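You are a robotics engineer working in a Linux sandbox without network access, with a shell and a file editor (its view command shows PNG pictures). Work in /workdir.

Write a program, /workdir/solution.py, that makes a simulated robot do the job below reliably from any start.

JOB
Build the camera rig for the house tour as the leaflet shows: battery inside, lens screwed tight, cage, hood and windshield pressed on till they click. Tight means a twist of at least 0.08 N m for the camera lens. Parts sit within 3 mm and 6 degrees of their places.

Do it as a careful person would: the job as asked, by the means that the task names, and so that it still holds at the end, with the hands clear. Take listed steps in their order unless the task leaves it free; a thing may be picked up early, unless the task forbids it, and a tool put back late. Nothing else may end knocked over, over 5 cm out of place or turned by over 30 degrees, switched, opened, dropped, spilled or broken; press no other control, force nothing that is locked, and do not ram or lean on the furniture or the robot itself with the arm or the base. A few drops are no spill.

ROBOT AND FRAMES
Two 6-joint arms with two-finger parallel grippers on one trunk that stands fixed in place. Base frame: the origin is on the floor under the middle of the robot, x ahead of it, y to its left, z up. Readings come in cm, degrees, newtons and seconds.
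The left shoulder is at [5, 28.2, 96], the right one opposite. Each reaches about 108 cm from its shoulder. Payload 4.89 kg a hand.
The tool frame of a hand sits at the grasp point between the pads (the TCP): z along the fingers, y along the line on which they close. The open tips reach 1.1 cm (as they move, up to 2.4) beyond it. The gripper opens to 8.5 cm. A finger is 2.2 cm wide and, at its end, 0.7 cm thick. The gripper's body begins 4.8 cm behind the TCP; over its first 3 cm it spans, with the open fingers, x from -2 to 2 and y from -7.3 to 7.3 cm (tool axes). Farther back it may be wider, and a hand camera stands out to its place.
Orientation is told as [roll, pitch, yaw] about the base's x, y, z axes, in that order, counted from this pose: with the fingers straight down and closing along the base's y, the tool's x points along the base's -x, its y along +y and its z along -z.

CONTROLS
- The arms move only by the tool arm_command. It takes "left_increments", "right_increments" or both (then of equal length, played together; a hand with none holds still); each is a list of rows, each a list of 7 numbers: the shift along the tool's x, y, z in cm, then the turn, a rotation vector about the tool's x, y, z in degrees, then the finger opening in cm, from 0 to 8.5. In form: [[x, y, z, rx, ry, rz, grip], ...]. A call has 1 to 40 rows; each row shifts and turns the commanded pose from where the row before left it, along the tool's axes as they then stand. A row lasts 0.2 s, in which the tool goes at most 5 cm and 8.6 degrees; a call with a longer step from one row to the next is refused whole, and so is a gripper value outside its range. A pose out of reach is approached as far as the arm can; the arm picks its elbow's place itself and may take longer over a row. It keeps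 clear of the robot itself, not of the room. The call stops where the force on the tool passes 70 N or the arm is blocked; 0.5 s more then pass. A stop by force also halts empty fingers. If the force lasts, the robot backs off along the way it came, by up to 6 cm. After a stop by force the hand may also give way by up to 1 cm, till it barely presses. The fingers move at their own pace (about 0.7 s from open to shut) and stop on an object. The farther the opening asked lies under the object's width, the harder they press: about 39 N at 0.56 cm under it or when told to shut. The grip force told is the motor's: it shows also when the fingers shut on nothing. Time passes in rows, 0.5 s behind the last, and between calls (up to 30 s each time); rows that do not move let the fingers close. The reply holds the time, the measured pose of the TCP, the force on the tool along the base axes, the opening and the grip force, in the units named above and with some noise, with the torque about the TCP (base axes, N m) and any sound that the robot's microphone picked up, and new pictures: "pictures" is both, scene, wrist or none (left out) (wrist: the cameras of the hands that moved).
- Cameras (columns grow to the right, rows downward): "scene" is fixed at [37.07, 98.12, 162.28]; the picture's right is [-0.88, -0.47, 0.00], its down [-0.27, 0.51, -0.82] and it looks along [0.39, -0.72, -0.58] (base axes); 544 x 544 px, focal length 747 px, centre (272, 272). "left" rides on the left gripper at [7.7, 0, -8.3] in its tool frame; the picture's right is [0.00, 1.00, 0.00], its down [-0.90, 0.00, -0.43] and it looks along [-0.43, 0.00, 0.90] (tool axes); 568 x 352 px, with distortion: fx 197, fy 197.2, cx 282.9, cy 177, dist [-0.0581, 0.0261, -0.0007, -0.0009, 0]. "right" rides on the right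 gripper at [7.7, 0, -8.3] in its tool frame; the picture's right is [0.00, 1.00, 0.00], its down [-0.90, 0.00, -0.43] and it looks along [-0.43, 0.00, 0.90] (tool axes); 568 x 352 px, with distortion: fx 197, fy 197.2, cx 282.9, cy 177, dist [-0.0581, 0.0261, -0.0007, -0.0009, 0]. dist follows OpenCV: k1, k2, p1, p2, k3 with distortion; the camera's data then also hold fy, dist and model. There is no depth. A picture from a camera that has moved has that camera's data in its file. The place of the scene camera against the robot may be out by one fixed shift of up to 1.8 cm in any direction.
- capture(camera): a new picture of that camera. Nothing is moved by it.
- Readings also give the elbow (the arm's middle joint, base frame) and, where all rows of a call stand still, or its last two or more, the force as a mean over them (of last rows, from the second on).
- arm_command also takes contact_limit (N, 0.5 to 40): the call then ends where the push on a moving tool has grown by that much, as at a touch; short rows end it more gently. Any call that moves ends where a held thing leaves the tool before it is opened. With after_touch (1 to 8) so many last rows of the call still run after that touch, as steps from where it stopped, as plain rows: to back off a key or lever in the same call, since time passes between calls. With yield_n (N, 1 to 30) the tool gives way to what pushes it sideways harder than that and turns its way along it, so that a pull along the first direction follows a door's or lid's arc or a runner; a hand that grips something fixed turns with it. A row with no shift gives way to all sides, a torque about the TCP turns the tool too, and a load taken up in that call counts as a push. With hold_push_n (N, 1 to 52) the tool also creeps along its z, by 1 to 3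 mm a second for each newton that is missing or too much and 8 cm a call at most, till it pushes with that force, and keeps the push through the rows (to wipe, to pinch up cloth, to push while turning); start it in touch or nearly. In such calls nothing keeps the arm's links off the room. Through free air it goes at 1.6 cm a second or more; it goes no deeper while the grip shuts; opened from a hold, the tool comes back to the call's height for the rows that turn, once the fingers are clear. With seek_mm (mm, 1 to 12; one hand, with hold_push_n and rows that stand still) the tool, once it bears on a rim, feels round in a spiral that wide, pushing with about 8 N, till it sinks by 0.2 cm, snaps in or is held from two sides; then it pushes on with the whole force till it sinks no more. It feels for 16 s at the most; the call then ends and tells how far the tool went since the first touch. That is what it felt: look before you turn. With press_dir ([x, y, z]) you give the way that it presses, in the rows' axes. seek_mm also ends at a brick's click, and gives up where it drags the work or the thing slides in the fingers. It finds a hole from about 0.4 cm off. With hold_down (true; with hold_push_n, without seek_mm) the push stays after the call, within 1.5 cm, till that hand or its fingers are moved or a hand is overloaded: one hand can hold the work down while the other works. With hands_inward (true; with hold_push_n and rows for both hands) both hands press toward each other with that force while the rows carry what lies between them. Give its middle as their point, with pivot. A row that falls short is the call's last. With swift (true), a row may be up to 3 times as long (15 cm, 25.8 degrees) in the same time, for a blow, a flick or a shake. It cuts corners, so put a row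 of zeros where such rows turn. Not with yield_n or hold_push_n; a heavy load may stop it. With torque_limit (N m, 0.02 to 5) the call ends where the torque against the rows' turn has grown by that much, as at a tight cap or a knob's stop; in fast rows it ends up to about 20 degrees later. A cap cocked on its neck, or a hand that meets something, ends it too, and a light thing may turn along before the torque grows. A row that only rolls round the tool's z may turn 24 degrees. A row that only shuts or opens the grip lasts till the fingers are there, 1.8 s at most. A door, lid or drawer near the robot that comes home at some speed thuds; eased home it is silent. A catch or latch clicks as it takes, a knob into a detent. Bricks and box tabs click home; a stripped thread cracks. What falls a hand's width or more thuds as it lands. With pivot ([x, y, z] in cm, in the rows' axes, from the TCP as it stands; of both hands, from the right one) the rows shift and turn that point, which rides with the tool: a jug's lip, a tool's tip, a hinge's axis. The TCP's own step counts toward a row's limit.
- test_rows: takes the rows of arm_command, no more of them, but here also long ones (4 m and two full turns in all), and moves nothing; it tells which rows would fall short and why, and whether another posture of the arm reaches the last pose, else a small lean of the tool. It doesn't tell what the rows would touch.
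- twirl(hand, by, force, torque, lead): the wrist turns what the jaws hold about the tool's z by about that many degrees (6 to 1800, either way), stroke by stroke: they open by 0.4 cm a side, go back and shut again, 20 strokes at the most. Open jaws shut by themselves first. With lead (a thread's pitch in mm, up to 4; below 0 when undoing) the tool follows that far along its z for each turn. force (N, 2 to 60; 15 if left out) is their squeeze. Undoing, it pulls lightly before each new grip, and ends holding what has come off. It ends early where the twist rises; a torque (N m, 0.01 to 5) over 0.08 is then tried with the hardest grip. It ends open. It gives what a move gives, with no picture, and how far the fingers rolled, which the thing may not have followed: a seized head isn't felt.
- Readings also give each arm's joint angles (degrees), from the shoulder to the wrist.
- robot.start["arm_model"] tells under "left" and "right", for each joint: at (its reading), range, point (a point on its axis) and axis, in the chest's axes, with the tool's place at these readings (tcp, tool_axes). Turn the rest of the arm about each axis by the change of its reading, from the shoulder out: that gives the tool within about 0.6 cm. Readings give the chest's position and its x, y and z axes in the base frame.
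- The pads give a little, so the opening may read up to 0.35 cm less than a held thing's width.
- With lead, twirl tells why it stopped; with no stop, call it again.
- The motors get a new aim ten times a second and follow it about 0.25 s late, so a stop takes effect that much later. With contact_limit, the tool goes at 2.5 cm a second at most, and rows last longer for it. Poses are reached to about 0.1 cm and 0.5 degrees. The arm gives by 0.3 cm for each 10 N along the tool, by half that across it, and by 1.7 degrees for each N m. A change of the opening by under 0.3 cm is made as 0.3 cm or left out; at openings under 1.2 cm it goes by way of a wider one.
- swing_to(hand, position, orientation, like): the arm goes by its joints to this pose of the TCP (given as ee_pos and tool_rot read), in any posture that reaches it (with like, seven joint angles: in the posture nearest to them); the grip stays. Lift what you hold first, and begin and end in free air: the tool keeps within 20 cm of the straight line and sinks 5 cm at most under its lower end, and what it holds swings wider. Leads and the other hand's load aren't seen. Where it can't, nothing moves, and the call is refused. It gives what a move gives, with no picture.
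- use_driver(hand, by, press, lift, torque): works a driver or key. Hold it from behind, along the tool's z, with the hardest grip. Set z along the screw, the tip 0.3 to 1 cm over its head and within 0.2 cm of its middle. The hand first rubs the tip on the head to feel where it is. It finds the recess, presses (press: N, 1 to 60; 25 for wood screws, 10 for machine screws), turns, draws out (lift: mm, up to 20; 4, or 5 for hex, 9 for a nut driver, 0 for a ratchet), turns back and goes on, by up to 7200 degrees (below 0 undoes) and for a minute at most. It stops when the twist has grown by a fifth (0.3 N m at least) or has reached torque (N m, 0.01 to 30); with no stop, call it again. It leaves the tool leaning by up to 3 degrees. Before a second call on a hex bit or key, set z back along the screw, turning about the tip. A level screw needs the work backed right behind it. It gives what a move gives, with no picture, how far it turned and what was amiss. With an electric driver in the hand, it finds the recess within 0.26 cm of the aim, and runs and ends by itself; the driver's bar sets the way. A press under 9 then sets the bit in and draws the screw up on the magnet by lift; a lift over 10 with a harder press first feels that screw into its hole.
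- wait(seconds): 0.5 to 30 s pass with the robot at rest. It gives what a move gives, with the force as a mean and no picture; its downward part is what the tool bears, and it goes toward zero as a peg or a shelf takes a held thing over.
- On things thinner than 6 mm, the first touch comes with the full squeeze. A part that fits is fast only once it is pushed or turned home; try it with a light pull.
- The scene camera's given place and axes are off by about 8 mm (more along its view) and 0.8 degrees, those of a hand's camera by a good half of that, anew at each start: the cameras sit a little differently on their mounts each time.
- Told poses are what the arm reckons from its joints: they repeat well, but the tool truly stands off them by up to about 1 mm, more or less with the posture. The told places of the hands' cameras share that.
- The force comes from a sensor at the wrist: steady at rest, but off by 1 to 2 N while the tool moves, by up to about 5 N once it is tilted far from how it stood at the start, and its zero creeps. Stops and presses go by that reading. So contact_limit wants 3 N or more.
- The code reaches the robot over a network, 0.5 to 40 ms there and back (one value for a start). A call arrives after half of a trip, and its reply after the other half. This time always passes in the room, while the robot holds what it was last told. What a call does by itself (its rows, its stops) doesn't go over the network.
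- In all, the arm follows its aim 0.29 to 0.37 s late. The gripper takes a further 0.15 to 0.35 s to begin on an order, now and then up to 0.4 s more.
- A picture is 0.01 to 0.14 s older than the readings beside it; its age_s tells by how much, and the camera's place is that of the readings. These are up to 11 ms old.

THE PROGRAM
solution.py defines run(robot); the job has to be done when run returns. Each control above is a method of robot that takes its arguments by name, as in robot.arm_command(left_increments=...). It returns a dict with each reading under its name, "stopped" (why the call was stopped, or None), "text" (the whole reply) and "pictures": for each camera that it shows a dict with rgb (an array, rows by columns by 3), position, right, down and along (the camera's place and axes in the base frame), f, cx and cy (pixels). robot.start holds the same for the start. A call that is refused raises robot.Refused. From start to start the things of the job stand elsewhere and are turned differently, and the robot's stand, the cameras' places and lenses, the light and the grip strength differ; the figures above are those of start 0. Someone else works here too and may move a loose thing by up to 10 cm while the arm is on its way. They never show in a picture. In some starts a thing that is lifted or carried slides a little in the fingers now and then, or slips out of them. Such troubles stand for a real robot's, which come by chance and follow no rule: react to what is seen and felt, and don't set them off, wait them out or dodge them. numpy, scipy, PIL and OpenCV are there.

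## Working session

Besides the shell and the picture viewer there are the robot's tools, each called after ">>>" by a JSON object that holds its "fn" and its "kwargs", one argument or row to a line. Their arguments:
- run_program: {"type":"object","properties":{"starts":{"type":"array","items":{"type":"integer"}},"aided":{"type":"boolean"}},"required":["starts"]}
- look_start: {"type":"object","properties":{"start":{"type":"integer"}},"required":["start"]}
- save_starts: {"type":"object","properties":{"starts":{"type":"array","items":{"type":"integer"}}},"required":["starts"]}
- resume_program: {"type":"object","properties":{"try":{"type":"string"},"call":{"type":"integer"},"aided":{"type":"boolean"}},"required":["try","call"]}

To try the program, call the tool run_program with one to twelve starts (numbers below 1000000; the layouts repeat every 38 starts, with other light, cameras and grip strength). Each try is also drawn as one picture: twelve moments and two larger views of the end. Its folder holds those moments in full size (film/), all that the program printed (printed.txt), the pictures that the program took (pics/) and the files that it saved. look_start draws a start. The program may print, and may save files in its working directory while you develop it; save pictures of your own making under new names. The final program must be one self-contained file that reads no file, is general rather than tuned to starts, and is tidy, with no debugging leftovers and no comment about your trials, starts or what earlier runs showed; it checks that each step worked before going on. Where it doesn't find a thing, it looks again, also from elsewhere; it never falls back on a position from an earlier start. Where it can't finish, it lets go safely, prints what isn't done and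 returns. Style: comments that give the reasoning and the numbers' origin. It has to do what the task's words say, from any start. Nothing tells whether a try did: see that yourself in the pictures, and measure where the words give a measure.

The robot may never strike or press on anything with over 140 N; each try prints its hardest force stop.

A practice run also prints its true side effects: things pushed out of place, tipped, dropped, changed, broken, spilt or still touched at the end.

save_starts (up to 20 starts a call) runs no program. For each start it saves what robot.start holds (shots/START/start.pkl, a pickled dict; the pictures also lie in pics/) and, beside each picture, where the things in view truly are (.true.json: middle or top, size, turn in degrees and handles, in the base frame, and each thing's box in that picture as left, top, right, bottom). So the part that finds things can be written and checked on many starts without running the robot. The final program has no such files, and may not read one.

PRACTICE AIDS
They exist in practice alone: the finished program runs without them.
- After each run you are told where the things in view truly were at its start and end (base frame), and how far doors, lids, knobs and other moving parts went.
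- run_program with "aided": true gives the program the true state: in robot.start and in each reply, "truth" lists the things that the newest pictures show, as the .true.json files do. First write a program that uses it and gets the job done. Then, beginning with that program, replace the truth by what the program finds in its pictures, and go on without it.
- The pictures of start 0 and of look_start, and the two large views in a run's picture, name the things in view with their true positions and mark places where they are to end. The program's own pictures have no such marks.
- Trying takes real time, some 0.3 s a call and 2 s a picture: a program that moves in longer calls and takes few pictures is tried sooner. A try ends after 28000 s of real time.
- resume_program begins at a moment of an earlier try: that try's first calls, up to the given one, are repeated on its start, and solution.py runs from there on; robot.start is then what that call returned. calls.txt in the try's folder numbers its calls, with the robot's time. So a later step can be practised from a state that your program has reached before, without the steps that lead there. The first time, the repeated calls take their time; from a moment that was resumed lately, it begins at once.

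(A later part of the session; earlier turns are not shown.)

>>> {"fn": "run_program", "kwargs": {
  "starts": [155,156,157,158,159,160]
}}

```text
start 155: the program ran to its end; ended at 1172 s after 469 calls; force stops 0; side effects: none; picture: runs/065_start155/film.png
truly, at the start (base frame, cm): tripod grip middle [80.0, 9.9, 79.0], turned -9.0 degrees; battery pack middle [94.0, 38.6, 77.9], turned -5.0 degrees; video camera middle [78.3, 51.8, 76.6], turned -127.0 degrees; video light middle [96.8, -8.7, 78.0], turned 73.0 degrees; light filter middle [78.9, -23.0, 77.4], turned -90.0 degrees; microphone middle [89.3, -14.5, 78.8], turned -38.0 degrees; camera cage middle [78.5, 42.7, 77.4], turned 167.0 degrees; camera lens middle [82.0, -9.0, 76.3], turned -151.0 degrees; lens hood middle [74.8, -6.2, 75.8], turned -175.0 degrees; foam windshield middle [100.6, -15.2, 76.9], turned -180.0 degrees; parts board middle [83.8, 42.7, 75.0], turned -105.0 degrees
truly, at the end (base frame, cm): tripod grip middle [79.9, 11.2, 79.0], turned -90.0 degrees; video camera middle [77.6, 11.2, 89.0], turned -90.0 degrees; video light middle [77.5, 4.3, 89.4], turned -90.0 degrees; light filter middle [76.5, 4.4, 91.4], turned 90.0 degrees; microphone middle [77.8, 17.9, 90.3], turned 4.0 degrees; camera cage middle [77.8, 11.2, 85.4], turned -90.0 degrees; camera lens middle [74.7, 11.2, 89.6], turned -92.0 degrees; lens hood middle [72.8, 11.2, 89.6], turned -90.0 degrees; foam windshield middle [77.8, 17.9, 93.3], turned -139.0 degrees; parts board middle [83.8, 42.7, 75.0], turned -105.0 degrees
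Looking again, since the battery has slipped out of the left hand.
Looking again, since the windshield does not sit as it should.
Done.
calls 469 1182s cpu 199s 561 MB

start 156: the program ran to its end; ended at 898 s after 357 calls; force stops 0; side effects: none; picture: runs/065_start156/film.png
truly, at the start (base frame, cm): tripod grip middle [82.2, 4.0, 79.0], turned -37.0 degrees; battery pack middle [76.0, 14.3, 75.2], turned -100.0 degrees; video camera middle [70.3, 38.4, 76.3], turned 11.0 degrees; video light middle [89.8, -17.9, 78.0], turned 29.0 degrees; light filter middle [82.2, -37.4, 77.4], turned -82.0 degrees; microphone middle [96.0, -26.1, 78.8], turned -172.0 degrees; camera cage middle [84.8, 28.9, 77.4], turned 27.0 degrees; camera lens middle [101.2, -21.3, 75.9], turned 0.0 degrees; lens hood middle [75.3, -21.1, 75.8], turned -80.0 degrees; foam windshield middle [97.5, -12.6, 76.9], turned 93.0 degrees; parts board middle [84.3, 30.6, 75.0], turned -95.0 degrees; parts board middle [88.2, -29.0, 75.2], turned -82.0 degrees
truly, at the end (base frame, cm): tripod grip middle [79.9, 0.1, 79.0], turned -90.0 degrees; video camera middle [77.6, 0.1, 89.0], turned -90.0 degrees; video light middle [77.5, -6.8, 89.4], turned -90.0 degrees; light filter middle [76.6, -6.8, 91.4], turned -90.0 degrees; microphone middle [77.8, 6.8, 90.3], turned -119.0 degrees; camera cage middle [77.8, 0.1, 85.4], turned -90.0 degrees; camera lens middle [74.7, 0.1, 89.6], turned 90.0 degrees; lens hood middle [72.8, 0.1, 89.6], turned -90.0 degrees; foam windshield middle [77.8, 6.8, 93.3], turned 79.0 degrees
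Done.
calls 357 901s cpu 151s 428 MB

start 157: the program ran to its end; ended at 896 s after 368 calls; force stops 0; side effects: none; picture: runs/065_start157/film.png
truly, at the start (base frame, cm): tripod grip middle [78.5, -5.3, 79.0], turned -6.0 degrees; battery pack middle [76.0, 19.0, 77.9], turned 15.0 degrees; video camera middle [65.3, 11.0, 76.3], turned 56.0 degrees; video light middle [96.4, -44.0, 77.2], turned 105.0 degrees; light filter middle [73.9, -43.0, 77.4], turned -90.0 degrees; microphone middle [75.5, -34.9, 78.8], turned -66.0 degrees; camera cage middle [92.7, 21.3, 77.4], turned 113.0 degrees; camera lens middle [95.0, -29.6, 75.9], turned -38.0 degrees; lens hood middle [66.4, -31.1, 75.0], turned -57.0 degrees; foam windshield middle [88.4, -18.8, 75.7], turned 10.0 degrees; parts board middle [81.0, -35.5, 75.2], turned -90.0 degrees
truly, at the end (base frame, cm): tripod grip middle [78.8, 0.2, 79.0], turned -91.0 degrees; video camera middle [76.5, 0.3, 89.0], turned -91.0 degrees; video light middle [76.4, -6.7, 89.4], turned -91.0 degrees; light filter middle [75.5, -6.7, 91.4], turned 89.0 degrees; microphone middle [76.9, 6.9, 90.3], turned 124.0 degrees; camera cage middle [76.7, 0.2, 85.4], turned -91.0 degrees; camera lens middle [73.7, 0.3, 89.6], turned 89.0 degrees; lens hood middle [71.8, 0.4, 89.6], turned -91.0 degrees; foam windshield middle [76.9, 6.9, 93.3], turned -16.0 degrees; parts board middle [81.0, -35.5, 75.2], turned -90.0 degrees
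Done.
calls 368 899s cpu 148s 438 MB

start 158: the program ran to its end; ended at 1006 s after 410 calls; force stops 0; side effects: none; picture: runs/065_start158/film.png
truly, at the start (base frame, cm): tripod grip middle [74.0, 10.9, 79.0], turned 73.0 degrees; battery pack middle [69.3, 25.9, 77.9], turned 142.0 degrees; video camera middle [78.2, 34.7, 76.6], turned 164.0 degrees; video light middle [95.5, -32.4, 77.2], turned 125.0 degrees; light filter middle [73.9, -28.0, 77.4], turned -90.0 degrees; microphone middle [88.9, -23.6, 78.8], turned -143.0 degrees; camera cage middle [90.1, 37.8, 77.4], turned 58.0 degrees; camera lens middle [69.4, -7.7, 76.0], turned 2.0 degrees; lens hood middle [66.1, -30.4, 75.0], turned 8.0 degrees; foam windshield middle [65.7, -18.9, 76.9], turned -115.0 degrees; parts board middle [81.0, -20.5, 75.2], turned -90.0 degrees; parts board middle [80.8, 36.4, 75.0], turned -92.0 degrees
truly, at the end (base frame, cm): tripod grip middle [77.9, 5.3, 79.0], turned -90.0 degrees; video camera middle [75.6, 5.3, 89.0], turned -90.0 degrees; video light middle [75.5, -1.6, 89.4], turned -91.0 degrees; light filter middle [74.6, -1.5, 91.4], turned -91.0 degrees; microphone middle [75.8, 12.0, 90.3], turned -57.0 degrees; camera cage middle [75.8, 5.3, 85.4], turned -90.0 degrees; camera lens middle [72.7, 5.3, 89.6], turned 90.0 degrees; lens hood middle [70.8, 5.3, 89.6], turned -90.0 degrees; foam windshield middle [75.8, 12.0, 93.3], turned -61.0 degrees; parts board middle [80.8, 36.4, 75.0], turned -92.0 degrees
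Looking again, since the battery and the tripod are not seen clearly.
Done.
calls 410 1073s cpu 169s 451 MB

start 159: the program ran to its end; ended at 1632 s after 703 calls; force stops 0; side effects: none; picture: runs/065_start159/film.png
truly, at the start (base frame, cm): tripod grip middle [79.0, 2.7, 79.0], turned 130.0 degrees; battery pack middle [91.5, 28.6, 77.9], turned -148.0 degrees; video camera middle [79.5, 19.2, 76.6], turned -74.0 degrees; video light middle [93.5, -27.4, 78.0], turned 104.0 degrees; light filter middle [75.5, -34.1, 77.4], turned -90.0 degrees; microphone middle [66.6, -20.8, 78.0], turned -6.0 degrees; camera cage middle [78.2, 47.4, 76.0], turned -156.0 degrees; camera lens middle [87.0, -31.4, 76.3], turned 163.0 degrees; lens hood middle [81.8, -39.1, 75.7], turned 102.0 degrees; foam windshield middle [67.0, -13.2, 76.9], turned -168.0 degrees; parts board middle [79.0, 31.2, 75.0], turned -85.0 degrees; parts board middle [82.6, -26.6, 75.2], turned -90.0 degrees
truly, at the end (base frame, cm): tripod grip middle [78.4, 0.1, 79.0], turned -92.0 degrees; video camera middle [76.0, 0.1, 89.0], turned -91.0 degrees; video light middle [93.5, -27.4, 78.0], turned 104.0 degrees; light filter middle [75.5, -34.1, 77.4], turned -90.0 degrees; microphone middle [66.6, -20.8, 78.0], turned -6.0 degrees; camera cage middle [76.3, 0.2, 85.4], turned -92.0 degrees; camera lens middle [73.2, 0.2, 89.6], turned -91.0 degrees; lens hood middle [81.8, -39.1, 75.7], turned 102.0 degrees; foam windshield middle [67.0, -13.2, 76.9], turned -168.0 degrees
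Looking again, since the lens does not get tight.
Looking again, since the lens is on but not tight.
Looking again, since the lens is on but not tight.
Looking again, since the lens is on but not tight.
Looking again, since the lens is on but not tight.
Looking again, since the lens is on but not tight.
Looking again, since the lens is on but not tight.
Looking again, since the lens is on but not tight.
Looking again, since the lens is on but not tight.
Looking again, since the lens is on but not tight.
Looking again, since the lens is on but not tight.
Looking again, since the lens is on but not tight.
Giving up, since the lens is on but not tight.
Not done: lens, hood, light, filter, microphone, windshield
calls 703 1529s cpu 278s 607 MB

start 160: the program ran to its end; ended at 845 s after 344 calls; force stops 0; side effects: none; picture: runs/065_start160/film.png
truly, at the start (base frame, cm): tripod grip middle [83.8, 3.4, 79.0], turned -86.0 degrees; battery pack middle [72.1, 26.5, 77.9], turned 149.0 degrees; video camera middle [69.8, 36.3, 76.6], turned -16.0 degrees; video light middle [73.3, -30.3, 78.0], turned 138.0 degrees; light filter middle [75.6, -39.3, 77.4], turned -88.0 degrees; microphone middle [88.5, -42.5, 78.8], turned -18.0 degrees; camera cage middle [89.8, 33.8, 77.4], turned 173.0 degrees; camera lens middle [65.6, -23.7, 75.5], turned 74.0 degrees; lens hood middle [90.4, -36.4, 75.8], turned 164.0 degrees; foam windshield middle [94.2, -20.3, 77.6], turned 37.0 degrees; parts board middle [79.8, 29.9, 75.0], turned -85.0 degrees
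truly, at the end (base frame, cm): tripod grip middle [78.9, 0.0, 79.0], turned -89.0 degrees; video camera middle [76.6, 0.0, 89.0], turned -89.0 degrees; video light middle [76.7, -6.9, 89.4], turned -90.0 degrees; light filter middle [75.7, -7.0, 91.4], turned 90.0 degrees; microphone middle [76.7, 6.7, 90.3], turned 116.0 degrees; camera cage middle [76.8, 0.0, 85.4], turned -89.0 degrees; camera lens middle [73.7, -0.1, 89.6], turned -89.0 degrees; lens hood middle [71.8, -0.1, 89.6], turned -89.0 degrees; foam windshield middle [76.7, 6.7, 93.3], turned 47.0 degrees
Done.
calls 344 920s cpu 144s 451 MB
```

```bash
cd /workdir && ls runs | tail -8 && tail -120 runs/065_start159/log.txt | cut -c1-260
```

```text
063_start153
064_start153
065_start155
065_start156
065_start157
065_start158
065_start159
065_start160
40  closed tripod 2.99
41 plan tripod left held final 191s
44  load [ 0.11 -0.   -0.04 -0.   -0.04 -0.  ] 0.85
46    > arm_command l {'contact_limit': 3.5} [-0.7, 0.9, -0.4] ['stopped in row 9 (left hand']
49 plan battery left w1.8 lean 0 final 208s
52  confirm [ 0.07  0.01 -0.    0.06 -0.09  0.53] 0.92
56  closed battery 1.8
57 plan battery left held final 218s
64  load [ 0.    0.02  0.16  0.56 -0.18 -0.2 ] 0.90 host [ 0.02  0.01  0.3  -0.06 -0.06  0.02] 0.87 rel [-0.01  0.04  7.62  0.63 -0.41  0.08]
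67  load [ 0.01  0.04 -0.02  0.15 -0.17  0.09] 0.90 host [-0.    0.01 -0.01  0.03  0.01  0.  ] 0.87 rel [ 0.1   0.03  5.2   0.42 -0.27  0.15]
70   at [-0.02 -0.03  0.14  0.12  0.03  0.15]
74  SEATED battery [-0.02 -0.04  0.01  0.01 -0.01  0.02] 0.92 g1.0 [-0.04 -0.1   0.03 -0.62  0.19 -0.1 ] 0.90 g1.0
74 plan cage left w6.5 lean 14 ('rest', array([78.5, 34. , 74.8]), array([0., 0., 1.])) 263s
79  confirm [-0.04  0.07 -0.12  0.36 -0.02 -0.04] 0.73
84  closed cage 6.48
85 plan cage left held ('rest', array([78.5, 34. , 74.8]), array([0., 0., 1.])) 290s
88  load [-0.    0.12  0.08  0.68  0.    0.  ] 0.85
91    > arm_command l {'contact_limit': 3.5} [0.4, 5.8, 3.0] ['stopped in row 10 (left hand']
94 plan cage left w4.0 lean 0 final 310s
97  confirm [ 0.28 -0.05 -0.06  0.39 -0.04 -0.08] 0.89
101  closed cage 3.96
102 plan cage left held final 322s
107  load [-0.08  0.03  0.12  0.01 -0.14  0.06] 0.82 host [-0.01 -0.02  0.11  0.02 -0.   -0.  ] 0.83 rel [-0.15  0.06  4.3   0.04 -0.23  0.51]
110  load [-0.03 -0.06 -0.02 -0.07  0.09 -0.1 ] 0.86 host [-0.    0.03 -0.06 -0.01  0.    0.05] 0.83 rel [ 0.02 -0.1   1.76 -0.02 -0.14 -0.2 ]
113    > arm_command l {'contact_limit': 10} [0.8, -0.6, 1.4] ['stopped in row 17 (left hand']
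113   at [-0.    0.04  0.18  0.28  0.06  0.3 ]
114    > arm_command l {'contact_limit': 24.0} [-0.2, -0.8, 2.6] ['stopped in row 24 (left hand']
114   at [ 0.03  0.06  0.17  0.38 -0.04  0.2 ]
115    > arm_command l {'contact_limit': 31.200000000000003} [-1.9, -1.6, 1.5] ['heard: snap', 'stopped in row 36 (left hand']
115   at [ 0.06  0.05 -0.26  0.48 -0.14  0.1 ]
119  SEATED cage
119 plan camera left w5.6 lean 15 final 376s
126  confirm [-0.    0.09  0.   -0.18 -0.1   0.05] 0.9
130  closed camera 5.62
131 plan camera left held final 396s
135  load [-0.04 -0.08 -0.06 -0.14  0.41 -0.22] 0.88 host [ 0.02 -0.01  0.03 -0.02  0.   -0.03] 0.87 rel [-0.02  3.95 -0.11 -0.16  0.75  0.11]
138  load [ 0.03 -0.04 -0.    0.17 -0.11 -0.03] 0.89 host [ 0.01 -0.01  0.    0.05  0.01  0.03] 0.90 rel [-0.02  1.51 -0.06 -0.05  0.1   0.08]
140    > arm_command l {'contact_limit': 10} [-3.9, 0.6, 5.1] ['stopped in row 16 (left hand']
140   at [-0.01  0.04 -0.02  0.25  0.07 -0.11]
144  SEATED camera [-0.03  0.03 -0.02  0.01 -0.04 -0.04] 0.89 g0.2 [-0.02  0.08 -0.03  0.44 -0.23 -0.22] 0.90 g0.2
144 plan lens right w3.3 lean 2 final 427s
153  confirm [ 0.14  0.04 -0.    0.47  0.34 -0.78] 0.75
157  closed lens 3.28
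158 plan lens right held final 447s
166  load [ 0.06 -0.09 -1.63 -0.49 -0.02 -0.05] 0.76 host [-0.03  0.06 -0.01  0.02  0.36 -0.02] 0.71 rel [-0.1  -0.06  1.98 -0.59 -0.03  0.  ]
170  closed camera 5.62
173  load [ 0.02  0.04  0.01  0.51 -1.47 -0.01] 0.75 host [-0.03  0.06  0.    0.    0.28 -0.03] 0.87 rel [-0.06  0.02  0.92  0.51 -1.4   0.  ]
175    > arm_command r {'contact_limit': 7} [-7.9, 3.6, 6.6] ['stopped in row 10 (right hand']
175   at [-0.02 -0.01  0.26 -0.09 -0.09 -0.  ]
177    > arm_command r {'contact_limit': 4} [-6.3, 3.7, 9.0] ['stopped in row 4 (right hand']
177   at [ 0.   -0.04  0.33 -0.95 -1.07 -0.  ]
179    > twirl r {'hand': 'right', 'by': 360, 'force': 20, 'torque': 0.15, 'lead': 1} [-7.2, 3.4, 6.3] ['fingers rolled: 360.0', 'strokes: 4']
180    > twirl r {'hand': 'right', 'by': 360, 'force': 20, 'torque': 0.15, 'lead': 1} [-7.2, 3.6, 6.5] ['fingers rolled: 360.0', 'strokes: 4']
181    > twirl r {'hand': 'right', 'by': 360, 'force': 20, 'torque': 0.15, 'lead': 1} [-8.0, 3.2, 6.3] ['fingers rolled: 150.0', 'strokes: 2', 'stopped: the grip shut on nothing']
182    > twirl r {'hand': 'right', 'by': 360, 'force': 20, 'torque': 0.15, 'lead': 1} [-7.8, 3.2, 6.2] ['fingers rolled: 0.0', 'strokes: 0', 'stopped: the jaws are shut, and hold nothing']
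183    > twirl r {'hand': 'right', 'by': 360, 'force': 20, 'torque': 0.15, 'lead': 1} [-7.9, 3.1, 6.2] ['fingers rolled: 0.0', 'strokes: 0', 'stopped: the jaws are shut, and hold nothing']
184    > twirl r {'hand': 'right', 'by': 360, 'force': 20, 'torque': 0.15, 'lead': 1} [-7.8, 3.3, 6.2] ['fingers rolled: 0.0', 'strokes: 0', 'stopped: the jaws are shut, and hold nothing']
188 !! Looking again, since the lens does not get tight.
233  SEATED battery
233  SEATED cage
233  SEATED camera [ 0.04  0.04  0.06  0.18 -0.01  0.04] 0.83 g1.2 [ 0.07  0.06  0.07  0.44 -0.02  0.16] 0.84 g1.1
233  SEATED lens [ 0.04 -0.01  0.1  -0.08 -0.12 -0.  ] 0.76 g1.0 [ 0.08  0.    0.1   0.24 -0.75 -0.  ] 0.76 g0.9
233 !! Looking again, since the lens is on but not tight.
275  SEATED battery
275  SEATED cage
275  SEATED camera [ 0.03  0.01 -0.   -0.03 -0.05  0.06] 0.84 g1.1 [ 0.05  0.01 -0.01 -0.   -0.24  0.18] 0.84 g1.1
275  SEATED lens [ 0.05 -0.01  0.09  0.03 -0.08 -0.  ] 0.79 g1.0 [ 0.09 -0.01  0.09 -0.03 -0.89 -0.  ] 0.79 g1.0
275 !! Looking again, since the lens is on but not tight.
315  SEATED battery
315  SEATED cage
315  SEATED camera [0.03 0.02 0.01 0.07 0.   0.08] 0.83 g1.1 [ 0.04  0.02  0.01  0.21 -0.1   0.21] 0.84 g1.1
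315  SEATED lens [ 0.04 -0.    0.09  0.02 -0.06  0.  ] 0.78 g1.0 [ 0.08  0.    0.09  0.06 -0.76  0.  ] 0.77 g1.0
315 !! Looking again, since the lens is on but not tight.
365  SEATED battery
365  SEATED cage
365  SEATED camera [ 0.02  0.01  0.01 -0.01  0.02  0.06] 0.84 g1.2 [ 0.04  0.01  0.01 -0.06 -0.09  0.18] 0.85 g1.1
365  SEATED lens [ 0.05 -0.    0.09  0.06 -0.08  0.  ] 0.79 g1.0 [ 0.09  0.02  0.09  0.41 -0.87 -0.  ] 0.79 g1.0
365 !! Looking again, since the lens is on but not tight.
409  SEATED battery
409  SEATED cage
409  SEATED camera [0.03 0.01 0.   0.01 0.04 0.03] 0.83 g1.1 [ 0.04  0.02  0.    0.01 -0.04  0.13] 0.82 g1.1
409  SEATED lens [ 0.04  0.    0.09  0.01 -0.1   0.  ] 0.80 g1.0 [ 0.09  0.    0.09  0.02 -0.93  0.  ] 0.78 g1.0
409 !! Looking again, since the lens is on but not tight.
453  SEATED battery
453  SEATED cage
453  SEATED camera [0.02 0.01 0.01 0.04 0.02 0.05] 0.83 g1.1 [ 0.04  0.02  0.    0.16 -0.1   0.18] 0.83 g1.1
453  SEATED lens [ 0.05 -0.    0.09  0.07 -0.07  0.  ] 0.79 g0.9 [ 0.09  0.01  0.09  0.34 -0.91  0.  ] 0.81 g0.9
453 !! Looking again, since the lens is on but not tight.
493  SEATED battery
493  SEATED cage
493  SEATED camera [ 0.03  0.01  0.01  0.05 -0.04  0.06] 0.82 g1.1 [ 0.05  0.02  0.    0.18 -0.23  0.2 ] 0.83 g1.1
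493  SEATED lens [ 0.04 -0.    0.09  0.03 -0.05  0.  ] 0.78 g1.0 [ 0.08  0.    0.09  0.11 -0.72  0.  ] 0.79 g1.0
493 !! Looking again, since the lens is on but not tight.
533  SEATED battery
533  SEATED cage
533  SEATED camera [0.03 0.01 0.01 0.   0.06 0.06] 0.83 g1.2 [ 0.04  0.01  0.01 -0.02  0.02  0.18] 0.83 g1.1
533  SEATED lens [ 0.04  0.    0.09  0.04 -0.07  0.  ] 0.80 g0.9 [ 0.08  0.01  0.09  0.23 -0.82  0.  ] 0.82 g0.9
533 !! Looking again, since the lens is on but not tight.
575  SEATED battery
575  SEATED cage
575  SEATED camera [ 0.03  0.01  0.01  0.04 -0.11  0.05] 0.83 g1.1 [ 0.05  0.02  0.    0.09 -0.36  0.2 ] 0.84 g1.1
575  SEATED lens [ 0.04 -0.01  0.09 -0.   -0.06  0.  ] 0.78 g0.9 [ 0.07 -0.02  0.1  -0.29 -0.63 -0.  ] 0.77 g1.0
575 !! Looking again, since the lens is on but not tight.
616  SEATED battery
616  SEATED cage
616  SEATED camera [0.03 0.01 0.01 0.03 0.01 0.06] 0.83 g1.1 [ 0.04  0.02  0.01  0.05 -0.15  0.2 ] 0.84 g1.1
616  SEATED lens [ 0.05 -0.    0.09  0.02 -0.07 -0.  ] 0.78 g1.0 [ 0.09  0.01  0.09  0.15 -0.84  0.  ] 0.79 g0.9
616 !! Looking again, since the lens is on but not tight.
662  SEATED battery
662  SEATED cage
662  SEATED camera [ 0.02  0.01  0.    0.05 -0.    0.06] 0.82 g1.1 [ 0.04  0.02 -0.    0.17 -0.15  0.2 ] 0.82 g1.1
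662  SEATED lens [ 0.04 -0.    0.1   0.01 -0.06  0.  ] 0.78 g1.0 [ 0.09 -0.01  0.1  -0.13 -0.79 -0.  ] 0.80 g1.0
662 !! Looking again, since the lens is on but not tight.
702  SEATED battery
702  SEATED cage
702  SEATED camera [0.02 0.01 0.01 0.03 0.04 0.05] 0.83 g1.1 [ 0.03  0.02  0.01  0.07 -0.01  0.16] 0.83 g1.1
702  SEATED lens [ 0.04 -0.    0.09  0.03 -0.05 -0.  ] 0.79 g1.0 [ 0.07  0.    0.1   0.11 -0.58 -0.  ] 0.79 g1.0
702 !! Giving up, since the lens is on but not tight.
703 !! Not done: lens, hood, light, filter, microphone, windshield
703 !! calls 703 1529s cpu 278s 607 MB
```

```bash
cd /workdir && cat src/m_job.py
```

```text
# ----------------------------------------------------------------------------------------------
# The job
# ----------------------------------------------------------------------------------------------

# The sockets have 0.6 mm of play to each side, about as much as sight and arm err. If a part
# lands on the rim, these offsets are tried in turn.
NUDGES = [(0, 0)] * 2 + [(radius * np.cos(a), radius * np.sin(a))
                         for radius, start in ((0.09, 0), (0.16, 30), (0.22, 0))
                         for a in np.radians(start + np.array([0, 180, 60, 240, 120, 300]))]


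class Job(Planner):
    @property
    def snaps(self):
        return sum(hand.snaps for hand in self.hands)

    # Picking up and putting down

    def pick(self, hand, part, grip, T):
        """Returns empty-handed if a close look calls for another plan."""
        self.park(self.other(hand))
        hand.jaws(grip.opening)
        self.travel(hand, T @ shift(z=-BACK))
        before = part.pose
        self.confirm(part, self.look(hand))
        goal = part.like(part.pose, before) @ inv(before) @ T
        distance, angle = gap(goal, T)
        if distance > 0.5 or angle > 4:
            return
        if grip.flush and angle_between(goal[:3, 2], -Z) < 5:       # flat, but for the fit's error
            goal = frame(goal[:3, 3], -Z, goal[:3, 0])
        lift = (part.rim + 1) * (part.pose[:3, :3] @ part.way) if part.lodged else HOVER * Z
        heaviest = hand.borne + part.weight + 1.7       # a board or the rig adds 3 N or more
        self.close_on(hand, part, goal, grip)
        hand.take(part)
        gripped = hand.aim
        if hand.line(pose(lift) @ gripped, 0.7, contact_limit=15) or hand.borne > heaviest:
            hand.line(gripped, 0.3, contact_limit=8)
            self.let_go(hand)
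            raise Trouble(f"the {part.name} is caught on something")

    def close_on(self, hand, part, T, grip):
        hand.settle(T @ shift(z=1.5 - BACK))
        hand.line(T @ shift(z=-0.6), 0.5, contact_limit=6)
        hand.line(T, 0.2, contact_limit=6)
        if gap(hand.T, T)[0] < 0.3:
            if grip.flush:      # the tips feel the table, then slide along it step by step
                hand.line(T @ shift(z=1.0), 0.1, contact_limit=3.5)
                tips = hand.aim @ shift(z=fingertip(hand.width))
                for hand.opening in grip.width + np.array([0.8, 0.4, 0.1, -0.2]):
                    hand.rows(np.array([tips @ shift(z=-fingertip(hand.opening))] * 2))
            hand.jaws(grip.shut)
            # The pads give by up to 0.35 cm, and foam by more.
            if not hand.empty and -0.45 - part.squeeze < hand.width - grip.width < 0.25:
                return
        self.withdraw(hand, grip.opening)
        raise Trouble(f"the fingers did not close on the {part.name} as they should")

    def withdraw(self, hand, opening):
        hand.jaws(min(opening, 8.5))
        path = hand.aim @ pose(np.outer(np.arange(1, BACK + 1), -Z))
        hand.follow(path[np.isfinite(hand.strain(hand.kin.inverse(path)))], contact_limit=8)

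    def let_go(self, hand):
        part, hand.load = hand.load, None
        self.withdraw(hand, hand.width + (2.2 if part.squeeze else 1.4))       # foam springs back

    def put_down(self, hand, part, T):
        """Returns with the part still in hand if it has slid too far for this place."""
        self.park(self.other(hand))
        self.travel(hand, shift(z=HOVER) @ T @ hand.grasp)
        view = self.look(hand)
        self.check_for_moves(view)
        self.measure_load(hand, [view])
        if not self.has_room(hand, shift(z=0.1) @ T @ hand.grasp):
            return
        hand.settle(shift(z=0.7) @ T @ hand.grasp)
        hand.line(shift(z=-0.8) @ T @ hand.grasp, 0.12, contact_limit=3.5)
        if part.pose[2, 3] > T[2, 3] + 0.4:
            hand.line(shift(z=HOVER) @ hand.aim)
            raise Trouble(f"something is in the way of setting the {part.name} down")
        self.let_go(hand)
        part.pose = shift(z=self.ground_under(apply(T, part.shape.middle))
                          - lowest(part.shape, T)) @ T
        part.views = [self.look(hand)]

    def free(self, hand):
        """Sets down what the hand holds. A part that has swung so far in the fingers that it can
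        neither be stood nor laid flat is lowered till one end touches, and left to settle."""
        part = hand.load
        T = self.rest_for(hand, part.steady)
        if T is not None:
            return self.put_down(hand, part, T)
        T = self.rest_for(hand, leaning((0, 25, 45, 65)) @ inv(hand.grasp))
        if T is None:
            raise Trouble(f"there is no place to set the {part.name} down")
        self.put_down(hand, part, T)
        if not hand.load:
            part.pose = None
            raise Trouble(f"the {part.name} had to be set down at a slant")

    def has_room(self, hand, T):
        return hand.room(T[None], hand_bulk(hand.width), self.clutter(hand.load))[0] > 0

    # Mounting

    def measure(self, hand):
        """Both cameras' view of the held part and of the rig that it is to go on."""
        part = hand.load
        views = [self.look(h) for h in self.hands]
        self.follow_rig(views)
        support = self.measure_load(hand, views, self.rig_freedoms(part.host))
        if support[part] < 0.4 or support[part.host] < 0.4:
            raise Trouble(f"the {part.name} and the {part.host.name} are not seen clearly")

    def mount(self, hand, part, T):
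        """Returns with the part still in hand if it has slid too far to go on."""
        helper, seat = self.other(hand), inv(part.host.pose) @ T

        def over_seat(height, nudge=(0, 0)):
            aside = frame((0, 0, 0), part.way, X)[:3, :2] @ nudge
            return part.host.pose @ seat @ pose(height * part.way + aside) @ hand.grasp

        self.park(helper)
        self.travel(hand, over_seat(part.rim + HOVER))
        try:
            if part in (self.lens, self.hood):
                steady = Grip(5.6, HOLD[None], np.zeros(1))
                helper.jaws(steady.opening)
                self.travel(helper, self.camera.pose @ HOLD @ shift(z=-BACK))
                self.measure(hand)
                self.close_on(helper, self.camera, self.camera.pose @ HOLD, steady)
            else:
                helper.jaws(8.5)
                self.travel(helper, self.viewpoints(helper, part, T))
                self.measure(hand)
            self.insert(hand, part, over_seat)
        finally:
            try:
                if hand.load and (part.on or self.back_out(hand, part.rim + HOVER)):
                    self.let_go(hand)
            finally:
                if helper.opening == 0:
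                    self.withdraw(helper, 7.0)
        if not hand.load:
            views = [self.look(h) for h in self.hands]
            self.follow_rig(views)
            self.check_seat(part, views)
            if not part.on:
                raise Trouble(f"the {part.name} does not sit as it should")

    def back_out(self, hand, height):
        """Draws the held part back to this height over its seat; tells if it sticks."""
        part = hand.load
        way = part.home[:3, :3] @ part.way
        return hand.line(pose(max(height - part.height, 0) * way) @ hand.aim, 0.3, contact_limit=12)

    def insert(self, hand, part, over_seat):
        """Feels the held part into its socket and fastens it."""
        # The rig rocks under about 10 N on an end of the cage.
        feel = 10 if part in (self.battery, self.cage, self.camera) else 7
        height = part.rim + 0.4
        for nudge in NUDGES:
            if not will_do(part, hand.grasp):
                return
            deepest, deep_enough = -0.5, 0.5
            if not self.has_room(hand, over_seat(0.25)):
                if not (part.slack and self.has_room(hand, over_seat(part.slack))):
                    return
                deepest, deep_enough = part.slack, part.slack + 0.4
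            hand.settle(over_seat(height))
            self.measure(hand)
            hand.settle(over_seat(height, nudge))
            if part.squeeze:
                self.ease_on(hand, part)
            else:
                snaps = self.snaps
                hand.line(over_seat(deepest, nudge), 0.13, contact_limit=feel)
                if part.height < deep_enough and part is self.lens:
                    self.screw(hand)
                elif part.height < deep_enough:
                    part.fast = not part.push or self.snaps > snaps or self.push(hand, part)
                    part.on = part.fast or part is self.cage        # the hood would fall off
            if part.on:
                return
            # A part that is well in only eases off, to be centred anew.
            height = part.height + 0.3 if part.height < part.rim - 0.6 else part.rim + 0.4
            self.back_out(hand, height)
        raise Trouble(f"the {part.name} does not go on")

    def ease_on(self, hand, part):
        """Squeezed foam does not go over the microphone, and it drops out of jaws that ease their
        grip. So it is stood on the tip first, and led down as the jaws give way step by step."""
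        at_rim = shift(z=part.rim - part.height) @ hand.aim
        hand.line(shift(z=-0.8) @ at_rim, 0.1, contact_limit=3)
        for opening, depth in ((2.8, 0.15), (3.26, 0.9)):
            hand.jaws(max(opening, hand.width + 0.34))      # under 0.3 cm the jaws would open wide
            hand.line(shift(z=-depth) @ hand.aim, 0.1, contact_limit=3)
        self.check_seat(part, [self.look(h) for h in self.hands])
        part.on = part.on and part.height < part.rim - 0.7
        if not part.on:     # it has stayed on the tip, while the jaws slid down it
            hand.line(at_rim, 0.3)
            hand.jaws(part.squeeze)

    def push(self, hand, part, slack=0.8):
        """Pushes ever harder till the part clicks; slowly, so as to overshoot by 3 N at most."""
        snaps, way = self.snaps, part.home[:3, :3] @ part.way
        goal = pose(-(slack + part.push / 10) * way) @ hand.aim
        for force in part.push * np.array([1, 1.3, 1.65]):
            if not hand.line(goal, 0.06, contact_limit=float(force)):
                hand.line(hand.T)       # eases off, as the arm does by itself after a stop
            if self.snaps > snaps:
                return True
        return False

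    def screw(self, hand):
        """Turns the lens till it is tight, once a light pull shows that its thread has caught."""
        start = hand.aim
        hand.rows(start @ turn(Z, np.linspace(0, CATCH, 10)[1:]), hold_push_n=5)
        if not hand.line(hand.aim @ shift(z=-0.7), 0.08, contact_limit=4):
            return hand.settle(start @ shift(z=-0.7))
        self.lens.on = True
        hand.rows(np.array([hand.aim] * 4), hold_push_n=4)
        for _ in range(6):      # the thread is three turns of 1 mm; 0.08 N m are asked for
            hand.twirl(by=360, force=20, torque=0.15, lead=1)
            self.lens.fast = "torque asked for" in hand.text
            if self.lens.fast:
                return
        raise Trouble("the lens does not get tight")

    def press(self, part):
        """Presses the cage (in its tray) or the windshield home with the shut fingertips."""
        before = part.pose
        found = self.touch(apply(before, (3.4 if part is self.cage else 5.7) * Z), (0, 15),
                           [(height * Z, self.clutter()) for height in (HOVER, 0.9)])
        if not found:
            raise Trouble(f"there is no room to press the {part.name}")
        hand, T = found
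        self.park(self.other(hand))
        hand.jaws(min(hand.opening, 4.5))       # open enough to look past the fingers
        self.travel(hand, shift(z=HOVER + 1) @ T)
        self.follow_rig([self.look(hand)])
        hand.jaws(0)
        T = part.pose @ inv(before) @ T
        hand.settle(shift(z=0.6) @ T)
        part.fast = self.push(hand, part, 1.0 + part.height)
        hand.line(shift(z=HOVER) @ T, 0.5)
        if not part.fast:
            raise Trouble(f"the {part.name} does not click")

    def shove(self, part):
        """Pushes a part that cannot be gripped into the open, with the shut fingertips."""
        found, part.approaches = self.plan_shove(part), 0
        if not found:
            raise Trouble(f"no grasp brings the {part.name} to its place")
        hand, T, stroke = found
        self.park(self.other(hand))
        hand.jaws(0)
        self.travel(hand, shift(z=HOVER) @ T)
        felt = hand.line(shift(z=-0.3) @ T, 0.13, contact_limit=3.5)
        if not felt or hand.aim[2, 3] < T[2, 3] + 0.4:
            hand.line(shift(z=0.08) @ (hand.aim if felt else T))
            hand.line(pose(stroke) @ hand.aim, 0.4, contact_limit=8)
        hand.line(pose(HOVER * Z - 0.1 * stroke) @ hand.aim, 0.7, contact_limit=8)
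        part.shoved_from.append(part.middle)
        part.pose = None
        raise Trouble(f"the {part.name} had to be shoved into the open")

    # The whole

    def advance(self, part):
        """One move toward having the part in its place."""
        if part.pose is None:
            raise Trouble(f"the {part.name} is not found")
        if part is self.tripod:
            part.seat = self.rig_place()
            if np.allclose(part.seat, part.pose):
                part.on = part.fast = True
                return
        goal = part.host.pose @ part.seat if part.host else part.seat
        busy = any(load not in (None, part) for load in self.loads)
        leg = None if part.on or busy else self.plan(part, goal)
        for hand in self.hands:
            if hand.load and (hand.load is not part or not (leg or busy)):
                return self.free(hand)
        if part.on:
            if part is self.lens:
                raise Trouble("the lens is on but not tight")
            return self.press(part)
        if not part.lodged and (not leg or part.approaches > 3):
            return self.shove(part)
        if not leg:
            raise Trouble(f"no grasp brings the {part.name} to its place")
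        hand, grip, T, end, final = leg
        if hand.load is not part:
            self.pick(hand, part, grip, T)
        elif final and part.host:
            self.mount(hand, part, end)
        else:
            self.put_down(hand, part, end)
            part.on = part.fast = final and not hand.load

    def undone(self):
        return [part for part in self.parts if not (part.on and part.fast)]

    def clear(self, hand):
        """Lays down whatever the hand still holds, and takes the hand away."""
        if hand.load:
            self.free(hand)
        self.park(hand)


def run(robot):
    job, troubles, informed = Job(robot), 0, False
    for _ in range(100):        # a part takes two moves, and two more for each change of grasp
        try:
            if not informed:
                job.take_stock()
                informed = True
            if job.undone():
                job.advance(job.undone()[0])
            if not job.undone():
                job.inspect()
                if not job.undone():
                    break
                raise Trouble(f"the {job.undone()[0].name} does not sit as it should")
        except Exception as why:        # a refused call or a failed fit must not strand the arms
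            troubles, informed = troubles + 1, False
            if troubles > 12:
                print(f"Giving up, since {why}.")
                break
            print(f"Looking again, since {why}.")
    for hand in job.hands * 3:      # setting a part down may take more than one go
        try:
            job.clear(hand)
        except Exception as why:
            print(f"The {hand.side} hand is not clear yet, since {why}.")
    print("Not done: " + ", ".join(part.name for part in job.undone()) if job.undone() else "Done.")
```

```bash
cd /workdir && cat tmp/t60.py; python tmp/t60.py 065_start159 170 190 | cut -c1-330; ls runs/065_start159 runs/065_start159/film; cat src/j_hand.py
```

```text
exec(open('/workdir/tmp/rp.py').read())
R=Run(sys.argv[1])
for n in range(int(sys.argv[2]),int(sys.argv[3])+1):
    name,k,c=R.rec[n]
    if name=='arm_command':
        s='left' if 'left_increments' in k else 'right'
        print(n,s,len(k[s+'_increments']),k[s+'_increments'][-1][6],c[s+'_ee_pos'],c[s+'_tool_rot'],c[s+'_width'],c[s+'_gripper_force'],c[s+'_contact_force'],c['t'],(c['stopped'] or '')[:70])
170 left 1 0.0 [76.25, 0.04, 90.67] [-0.1, -0.1, -0.2] 5.62 36.5 [0.3, 0.1, 0.3] 400.7 
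171 right 1 0.0 [68.82, 0.11, 89.53] [-89.6, 1.1, 90.2] 2.77 37.2 [-7.5, 4.0, 5.7] 401.6 
174 right 1 0.0 [68.78, 0.18, 89.64] [-88.4, 1.1, 89.3] 2.77 36.6 [-7.4, 3.7, 5.7] 404.4 
175 right 12 0.0 [69.48, 0.17, 89.66] [-88.5, 1.1, 89.3] 2.77 36.5 [-7.9, 3.6, 6.6] 406.9 stopped in row 10 (right hand): the force on the tool changed by as mu
176 right 9 0.0 [69.44, 0.11, 89.72] [-25.4, -88.5, 25.5] 2.77 36.2 [-3.5, 3.2, 9.1] 409.4 
177 right 9 0.0 [69.41, 0.13, 89.72] [-22.3, -88.6, 22.3] 2.77 36.6 [-6.3, 3.7, 9.0] 410.8 stopped in row 4 (right hand): the force on the tool changed by as muc
178 right 4 0.0 [69.41, 0.14, 89.71] [-29.4, -88.4, 29.2] 2.77 36.6 [-2.9, 3.7, 9.9] 412.3 
185 right 1 1.4 [69.16, -0.0, 89.87] [-84.5, -58.0, 85.5] 1.37 0.0 [-9.3, 4.7, 6.6] 504.1 
186 right 7 1.4 [62.22, -0.01, 90.2] [-84.4, -58.0, 85.5] 1.4 0.0 [-7.1, 3.8, 6.4] 507.6 
187 left 1 7.0 [76.32, 0.09, 90.69] [0.1, -0.6, -1.2] 7.06 0.1 [0.4, 0.7, 0.4] 508.8 
188 left 7 7.0 [76.3, 0.11, 97.65] [0.1, -0.7, -1.2] 7.06 0.0 [0.3, 0.4, 0.3] 512.3 
189 right 18 1.4 [52.06, -52.04, 103.96] [0.1, -0.2, -0.1] 1.4 0.0 [-0.2, 0.1, 0.4] 516.6 
190 left 1 8.5 [76.24, 0.15, 97.63] [0.1, -0.6, -1.2] 8.53 0.0 [0.4, 0.4, 0.8] 517.9 
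runs/065_start159:
calls.txt
film
film.png
log.txt
pics
printed.txt
rec.pkl
solution.py
states.pkl

runs/065_start159/film:
00_0s.png
01_46s.png
02_117s.png
03_191s.png
04_271s.png
05_385s.png
06_500s.png
07_706s.png
08_995s.png
09_1235s.png
10_1445s.png
11_1632s.png


# ----------------------------------------------------------------------------------------------
# One arm with its gripper and camera
# ----------------------------------------------------------------------------------------------

BEHIND = "the arm is more than a row short of where it should be"


class Trouble(Exception):
    """Something did not go as it should, so the table has to be looked at anew."""


class Hand:
    def __init__(self, robot, side):
        self.robot, self.side = robot, side
        self.kin, self.eye = Kinematics(robot.start, side), Eye(robot.start["pictures"][side])
        self.mirror = np.array([1, 1 if side == "left" else -1, 1])
        # The held part, the TCP's pose in its frame, and the opening that was asked to grip it.
        self.load = self.grasp = self.hold = None
        self.snaps = 0
        self.read(robot.start)
        self.aim, self.opening = self.T, self.width     # what the arm and the jaws were last told

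    def read(self, reply):
        """Takes in a reply, and returns why the call was stopped."""
        side = self.side
        axes = Rotation.from_euler("xyz", reply[side + "_tool_rot"], degrees=True).as_matrix()
        self.T = pose(reply[side + "_ee_pos"], axes @ FINGERS_DOWN)
        self.q = np.array(reply[side + "_joint angles"])[JOINTS]
        self.width = min(reply[side + "_width"], 8.5)
        self.pinch, self.borne = reply[side + "_gripper_force"], -reply[side + "_contact_force"][2]
        self.text = reply["text"]
        self.snaps += any("heard" in line and ("snap" in line or "click" in line)
                          for line in self.text.splitlines())
        if self.load:
            self.load.pose = self.T @ inv(self.grasp)
        return reply["stopped"]

    def take(self, part):
        self.load, self.grasp, self.hold = part, inv(part.pose) @ self.T, self.opening
        part.views, part.approaches, part.on, part.fast = [], 0, False, False

    @property
    def empty(self):
        """Jaws that have met nothing are either shut, or stand as asked without pressing."""
        return self.width < 0.12 or (self.pinch < 1.5 and self.width < self.opening + 0.12)

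    def lose(self):
        """Rises from where the part may now lie, and counts its place as unknown."""
        part, self.load = self.load, None
        part.pose = None
        self.line(shift(z=5) @ self.aim, 1.0, contact_limit=8)
        raise Trouble(f"the {part.name} has slipped out of the {self.side} hand")

    # What the arm can do

    def bulk(self):
        return arm_bulk(self.kin, self.q).grown(0.7) + hand_bulk(self.width).at(self.T)

    @property
    def laden(self):
        """The bulk of the hand and its load, in the tool's frame."""
        return hand_bulk(self.width) + (self.load.bulk.at(inv(self.grasp)) if self.load
                                        else NOTHING)

    def strain(self, q):
        """A cost that grows toward a stretched elbow, a folded wrist or a joint's end."""
        slack = np.min([q[:, 2] - 10, 75 - np.abs(q[:, 4] - 90),
                        np.minimum(q - self.kin.low, self.kin.high - q).min(1) - 4], 0)
        with np.errstate(invalid="ignore"):
            return np.where(slack > 0, np.exp(-slack / 8), np.inf)

    def room(self, poses, hand, obstacles, fold=0.4):
        """For each pose of the TCP, which carries the bulk hand: the gap to the obstacles. Minus
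        infinity where it is out of reach, or where the hand is nearer than fold to the forearm."""
        q = self.kin.inverse(poses)
        gaps = np.full(len(q), -np.inf)
        k = np.isfinite(self.strain(q))
        if k.any():
            forearm = bar(self.kin.points[2], self.kin.points[3], 4.5)
            whole = arm_bulk(self.kin, q[k]).grown(0.7) + hand.at(poses[k])
            folded = hand.at(inv(self.kin.links(q[k])[:, 2]) @ poses[k])
            gaps[k] = np.where(folded.clearance(forearm) > fold,
                               whole.clearance(obstacles), -np.inf)
        return gaps

    def legs(self, stops, cm, degrees):
        """Poses through the stops in steps of at most this size. The TCP goes straight, while the
        hand turns as it would if the joints turned evenly. None if a stop is out of reach."""
        q, poses = self.kin.inverse(stops), []
        if np.isnan(q).any():
            return None
        for A, B, qa, qb in zip(stops, stops[1:], q, q[1:]):
            coarse = self.kin.forward(np.linspace(qa, qb, 21))
            turned = 20 * gap(coarse[:-1], coarse[1:])[1].max()
            count = int(max(gap(A, B)[0] / cm, turned / degrees)) + 1
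            leg = self.kin.forward(np.linspace(qa, qb, count + 1))
            leg[:, :3, 3] = np.linspace(A[:3, 3], B[:3, 3], count + 1)
            poses += [*leg[1:-1], B, B]     # a row of rest keeps the corner from being cut
        return np.array(poses)

    def route(self, goals, obstacles):
        """Stops on a way to the first of the goals that has one, or None. It keeps 1.5 cm clear, or
        as much as its ends allow. Low ways are tried first, so that a load would not fall far."""
        laden = self.laden

        def room(poses, sag):       # a load may have slid down unseen by this much
            gaps = self.room(poses, laden, obstacles, -0.5)
            if self.load:
                sunk = self.load.bulk.at(shift(z=-sag) @ poses @ inv(self.grasp))
                gaps = np.minimum(gaps, sunk.clearance(obstacles))
            return gaps

        goals = np.reshape(goals, (-1, 4, 4))
        goals = goals[room(goals, 0) > 0]
        if not len(goals):
            raise Trouble(f"the {self.side} hand has no room where it is to go")
        attempts = [(goal, n) for goal in goals for n in range(20)]
        attempts += zip(itertools.cycle(goals), range(20, 300))
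        random = np.random.default_rng(0)
        for goal, attempt in attempts:
            ends = np.array([self.aim, goal])
            vias = pose(np.outer(ends[:, 2, 3].max() + 4 * (attempt - 1) - ends[:, 2, 3], Z)) @ ends
            if attempt > 6:     # backed off along the fingers, rolled and shifted at random
                vias = (pose(random.normal((0, 0, 3), 2 + attempt / 25, (2, 3))) @ ends
                        @ pose(np.outer(random.uniform(-10, 0, 2), Z))
                        @ turn(Z, random.normal(0, attempt / 6, 2)))
            stops = np.array([self.aim, *vias, goal]) if attempt else ends
            poses = self.legs(stops, 1.0, 3.0)
            if poses is not None:
                sag = 2.5 if attempt < 100 else 0
                spare = np.nan_to_num(room(ends, sag), neginf=0.3) - 0.1
                away = gap(poses[:, None], ends)[0]
                # A start that seems to touch something has to be left quickly.
                need = spare + 0.2 * away + np.minimum(0.5 * away, np.maximum(-spare, 0))
                need = np.minimum(need.min(1), 1.5 if attempt < 150 else 0.8)
                if (room(poses, sag) >= need).all():
                    return stops
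        return None

    # Moves

    def rows(self, aims, **options):
        """One call that leads the arm's aim through these poses; returns why it stopped, or None.

        Rows count from the last aim, which the arm misses by up to 0.5 mm and 0.25 degrees about
        each axis. Counting them from the measured pose would add that error a second time."""
        chain = np.concatenate([[self.aim], aims])
        steps = inv(chain[:-1]) @ chain[1:]
        rows = np.c_[steps[:, :3, 3], turn_vector(steps), np.full(len(steps), self.opening)]
        increments = {self.side + "_increments": rows.tolist()}
        stopped = self.read(self.robot.arm_command(**increments, **options))
        touch = re.search(r"row (\d+).*row's line", stopped or "")
        self.aim = chain[int(touch[1])] if touch else chain[-1]
        if touch or "hold_push_n" in options:
            way = unit((self.aim - chain[int(touch[1]) - 1])[:3, 3]) if touch else self.aim[:3, 2]
            self.aim = pose(way * (way @ (self.T - self.aim)[:3, 3])) @ self.aim
        distance, angle = gap(self.aim, self.T)
        if (stopped and not touch) or distance > 1.5 or angle > 4:
            self.aim = self.T
        if self.load and self.opening == self.hold:
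            if self.empty or self.hold == 0 and "left the tool" in (stopped or ""):
                self.lose()
        return stopped

    def follow(self, poses, again=4, **options):
        """Moves through the poses, a row for each; returns why it stopped, or None."""
        for first in range(0, len(poses), 40):
            distance, angle = gap(self.aim, poses[first])
            if distance > 4.9 or angle > 8.4:
                return BEHIND
            stopped = self.rows(poses[first:first + 40], **options)
            if again and "left the tool" in (stopped or ""):    # said also of foam that gives way
                distance, angle = gap(self.aim, poses[first:first + 40])
                return self.follow(poses[first + (distance + angle / 2).argmin():], again - 1,
                                   **options)
            if stopped:
                return stopped
        return None

    def line(self, goal, step=2.0, **options):
        distance, angle = gap(self.aim, goal)
        count = int(max(distance / step, angle / 6)) + 1
        return self.follow(blend(self.aim, squared(goal), np.arange(1, count + 1) / count),
                           **options)

    def settle(self, goal):
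        """Goes straight to a near goal, and makes up for an aim that was misjudged."""
        for _ in range(3):
            if self.line(goal):
                raise Trouble(f"the {self.side} arm was stopped")
            distance, angle = gap(self.T, goal)
            if distance < 0.15 and angle < 0.9:
                break
            self.aim = self.T

    def edge_away(self, obstacles):
        """Feels its way out of a tight spot or a strained posture, to the roomiest pose nearby."""
        steps = np.random.default_rng(1).normal(0, [2, 2, 2, 8, 8, 15], (300, 6))
        path = self.aim @ small_move(np.multiply.outer([0.25, 0.5, 0.75, 1], steps))
        gaps = np.array([self.room(poses, self.laden, obstacles, fold)
                         for poses, fold in zip(path, (-2, -1, 0, 1))])
        merit = np.maximum(gaps[:3], -1).sum(0) + gaps[3] - self.strain(self.kin.inverse(path[3]))
        self.line(path[3, merit.argmax()], 0.5, contact_limit=6)

    def try_to_reach(self, goals, obstacles):
        """Tells whether it got there: the robot ends a call where the arm would meet itself."""
        stops = self.route(goals, obstacles)
        if stops is None:
            return False
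        # A loose thing, up to 10 cm high, may have been moved by 10 cm since it was seen. It would
        # give way sideways but not downward, so the hand feels its last way down.
        poses = self.legs(stops, 3.5, 7.0)
        heights = -self.laden.at(np.r_[stops[:1], poses]).reach(-Z) - TABLE_TOP
        risky = (heights[1:] < 11) & (np.diff(heights) < -0.2) & (gap(poses, stops[-1])[0] < 10)
        quick, felt = np.split(poses, [np.r_[risky, True].argmax()])
        if self.follow(quick) not in (None, BEHIND):
            raise Trouble(f"the {self.side} arm was stopped on its way")
        free = self.aim
        if self.follow(felt, contact_limit=10) not in (None, BEHIND):
            self.line(free, contact_limit=10)
            raise Trouble(f"the {self.side} hand has met something on its way")
        distance, angle = gap(self.T, stops[-1])
        if distance > 4 or angle > 8:
            return False
        if distance > 0.15 or angle > 0.9:
            self.settle(stops[-1])
        return True

    def travel(self, goals, obstacles):
        if not self.try_to_reach(goals, obstacles):
            self.edge_away(obstacles)
            if not self.try_to_reach(goals, obstacles):
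                raise Trouble(f"the {self.side} arm finds no free way")

    def jaws(self, opening):
        if opening != self.opening:
            self.opening = opening
            self.follow(self.aim[None])

    def twirl(self, **options):
        self.read(self.robot.twirl(hand=self.side, **options))
        self.aim, self.opening = self.T, self.width

    def picture(self):
        return self.robot.capture(camera=self.side)["pictures"][self.side]
```

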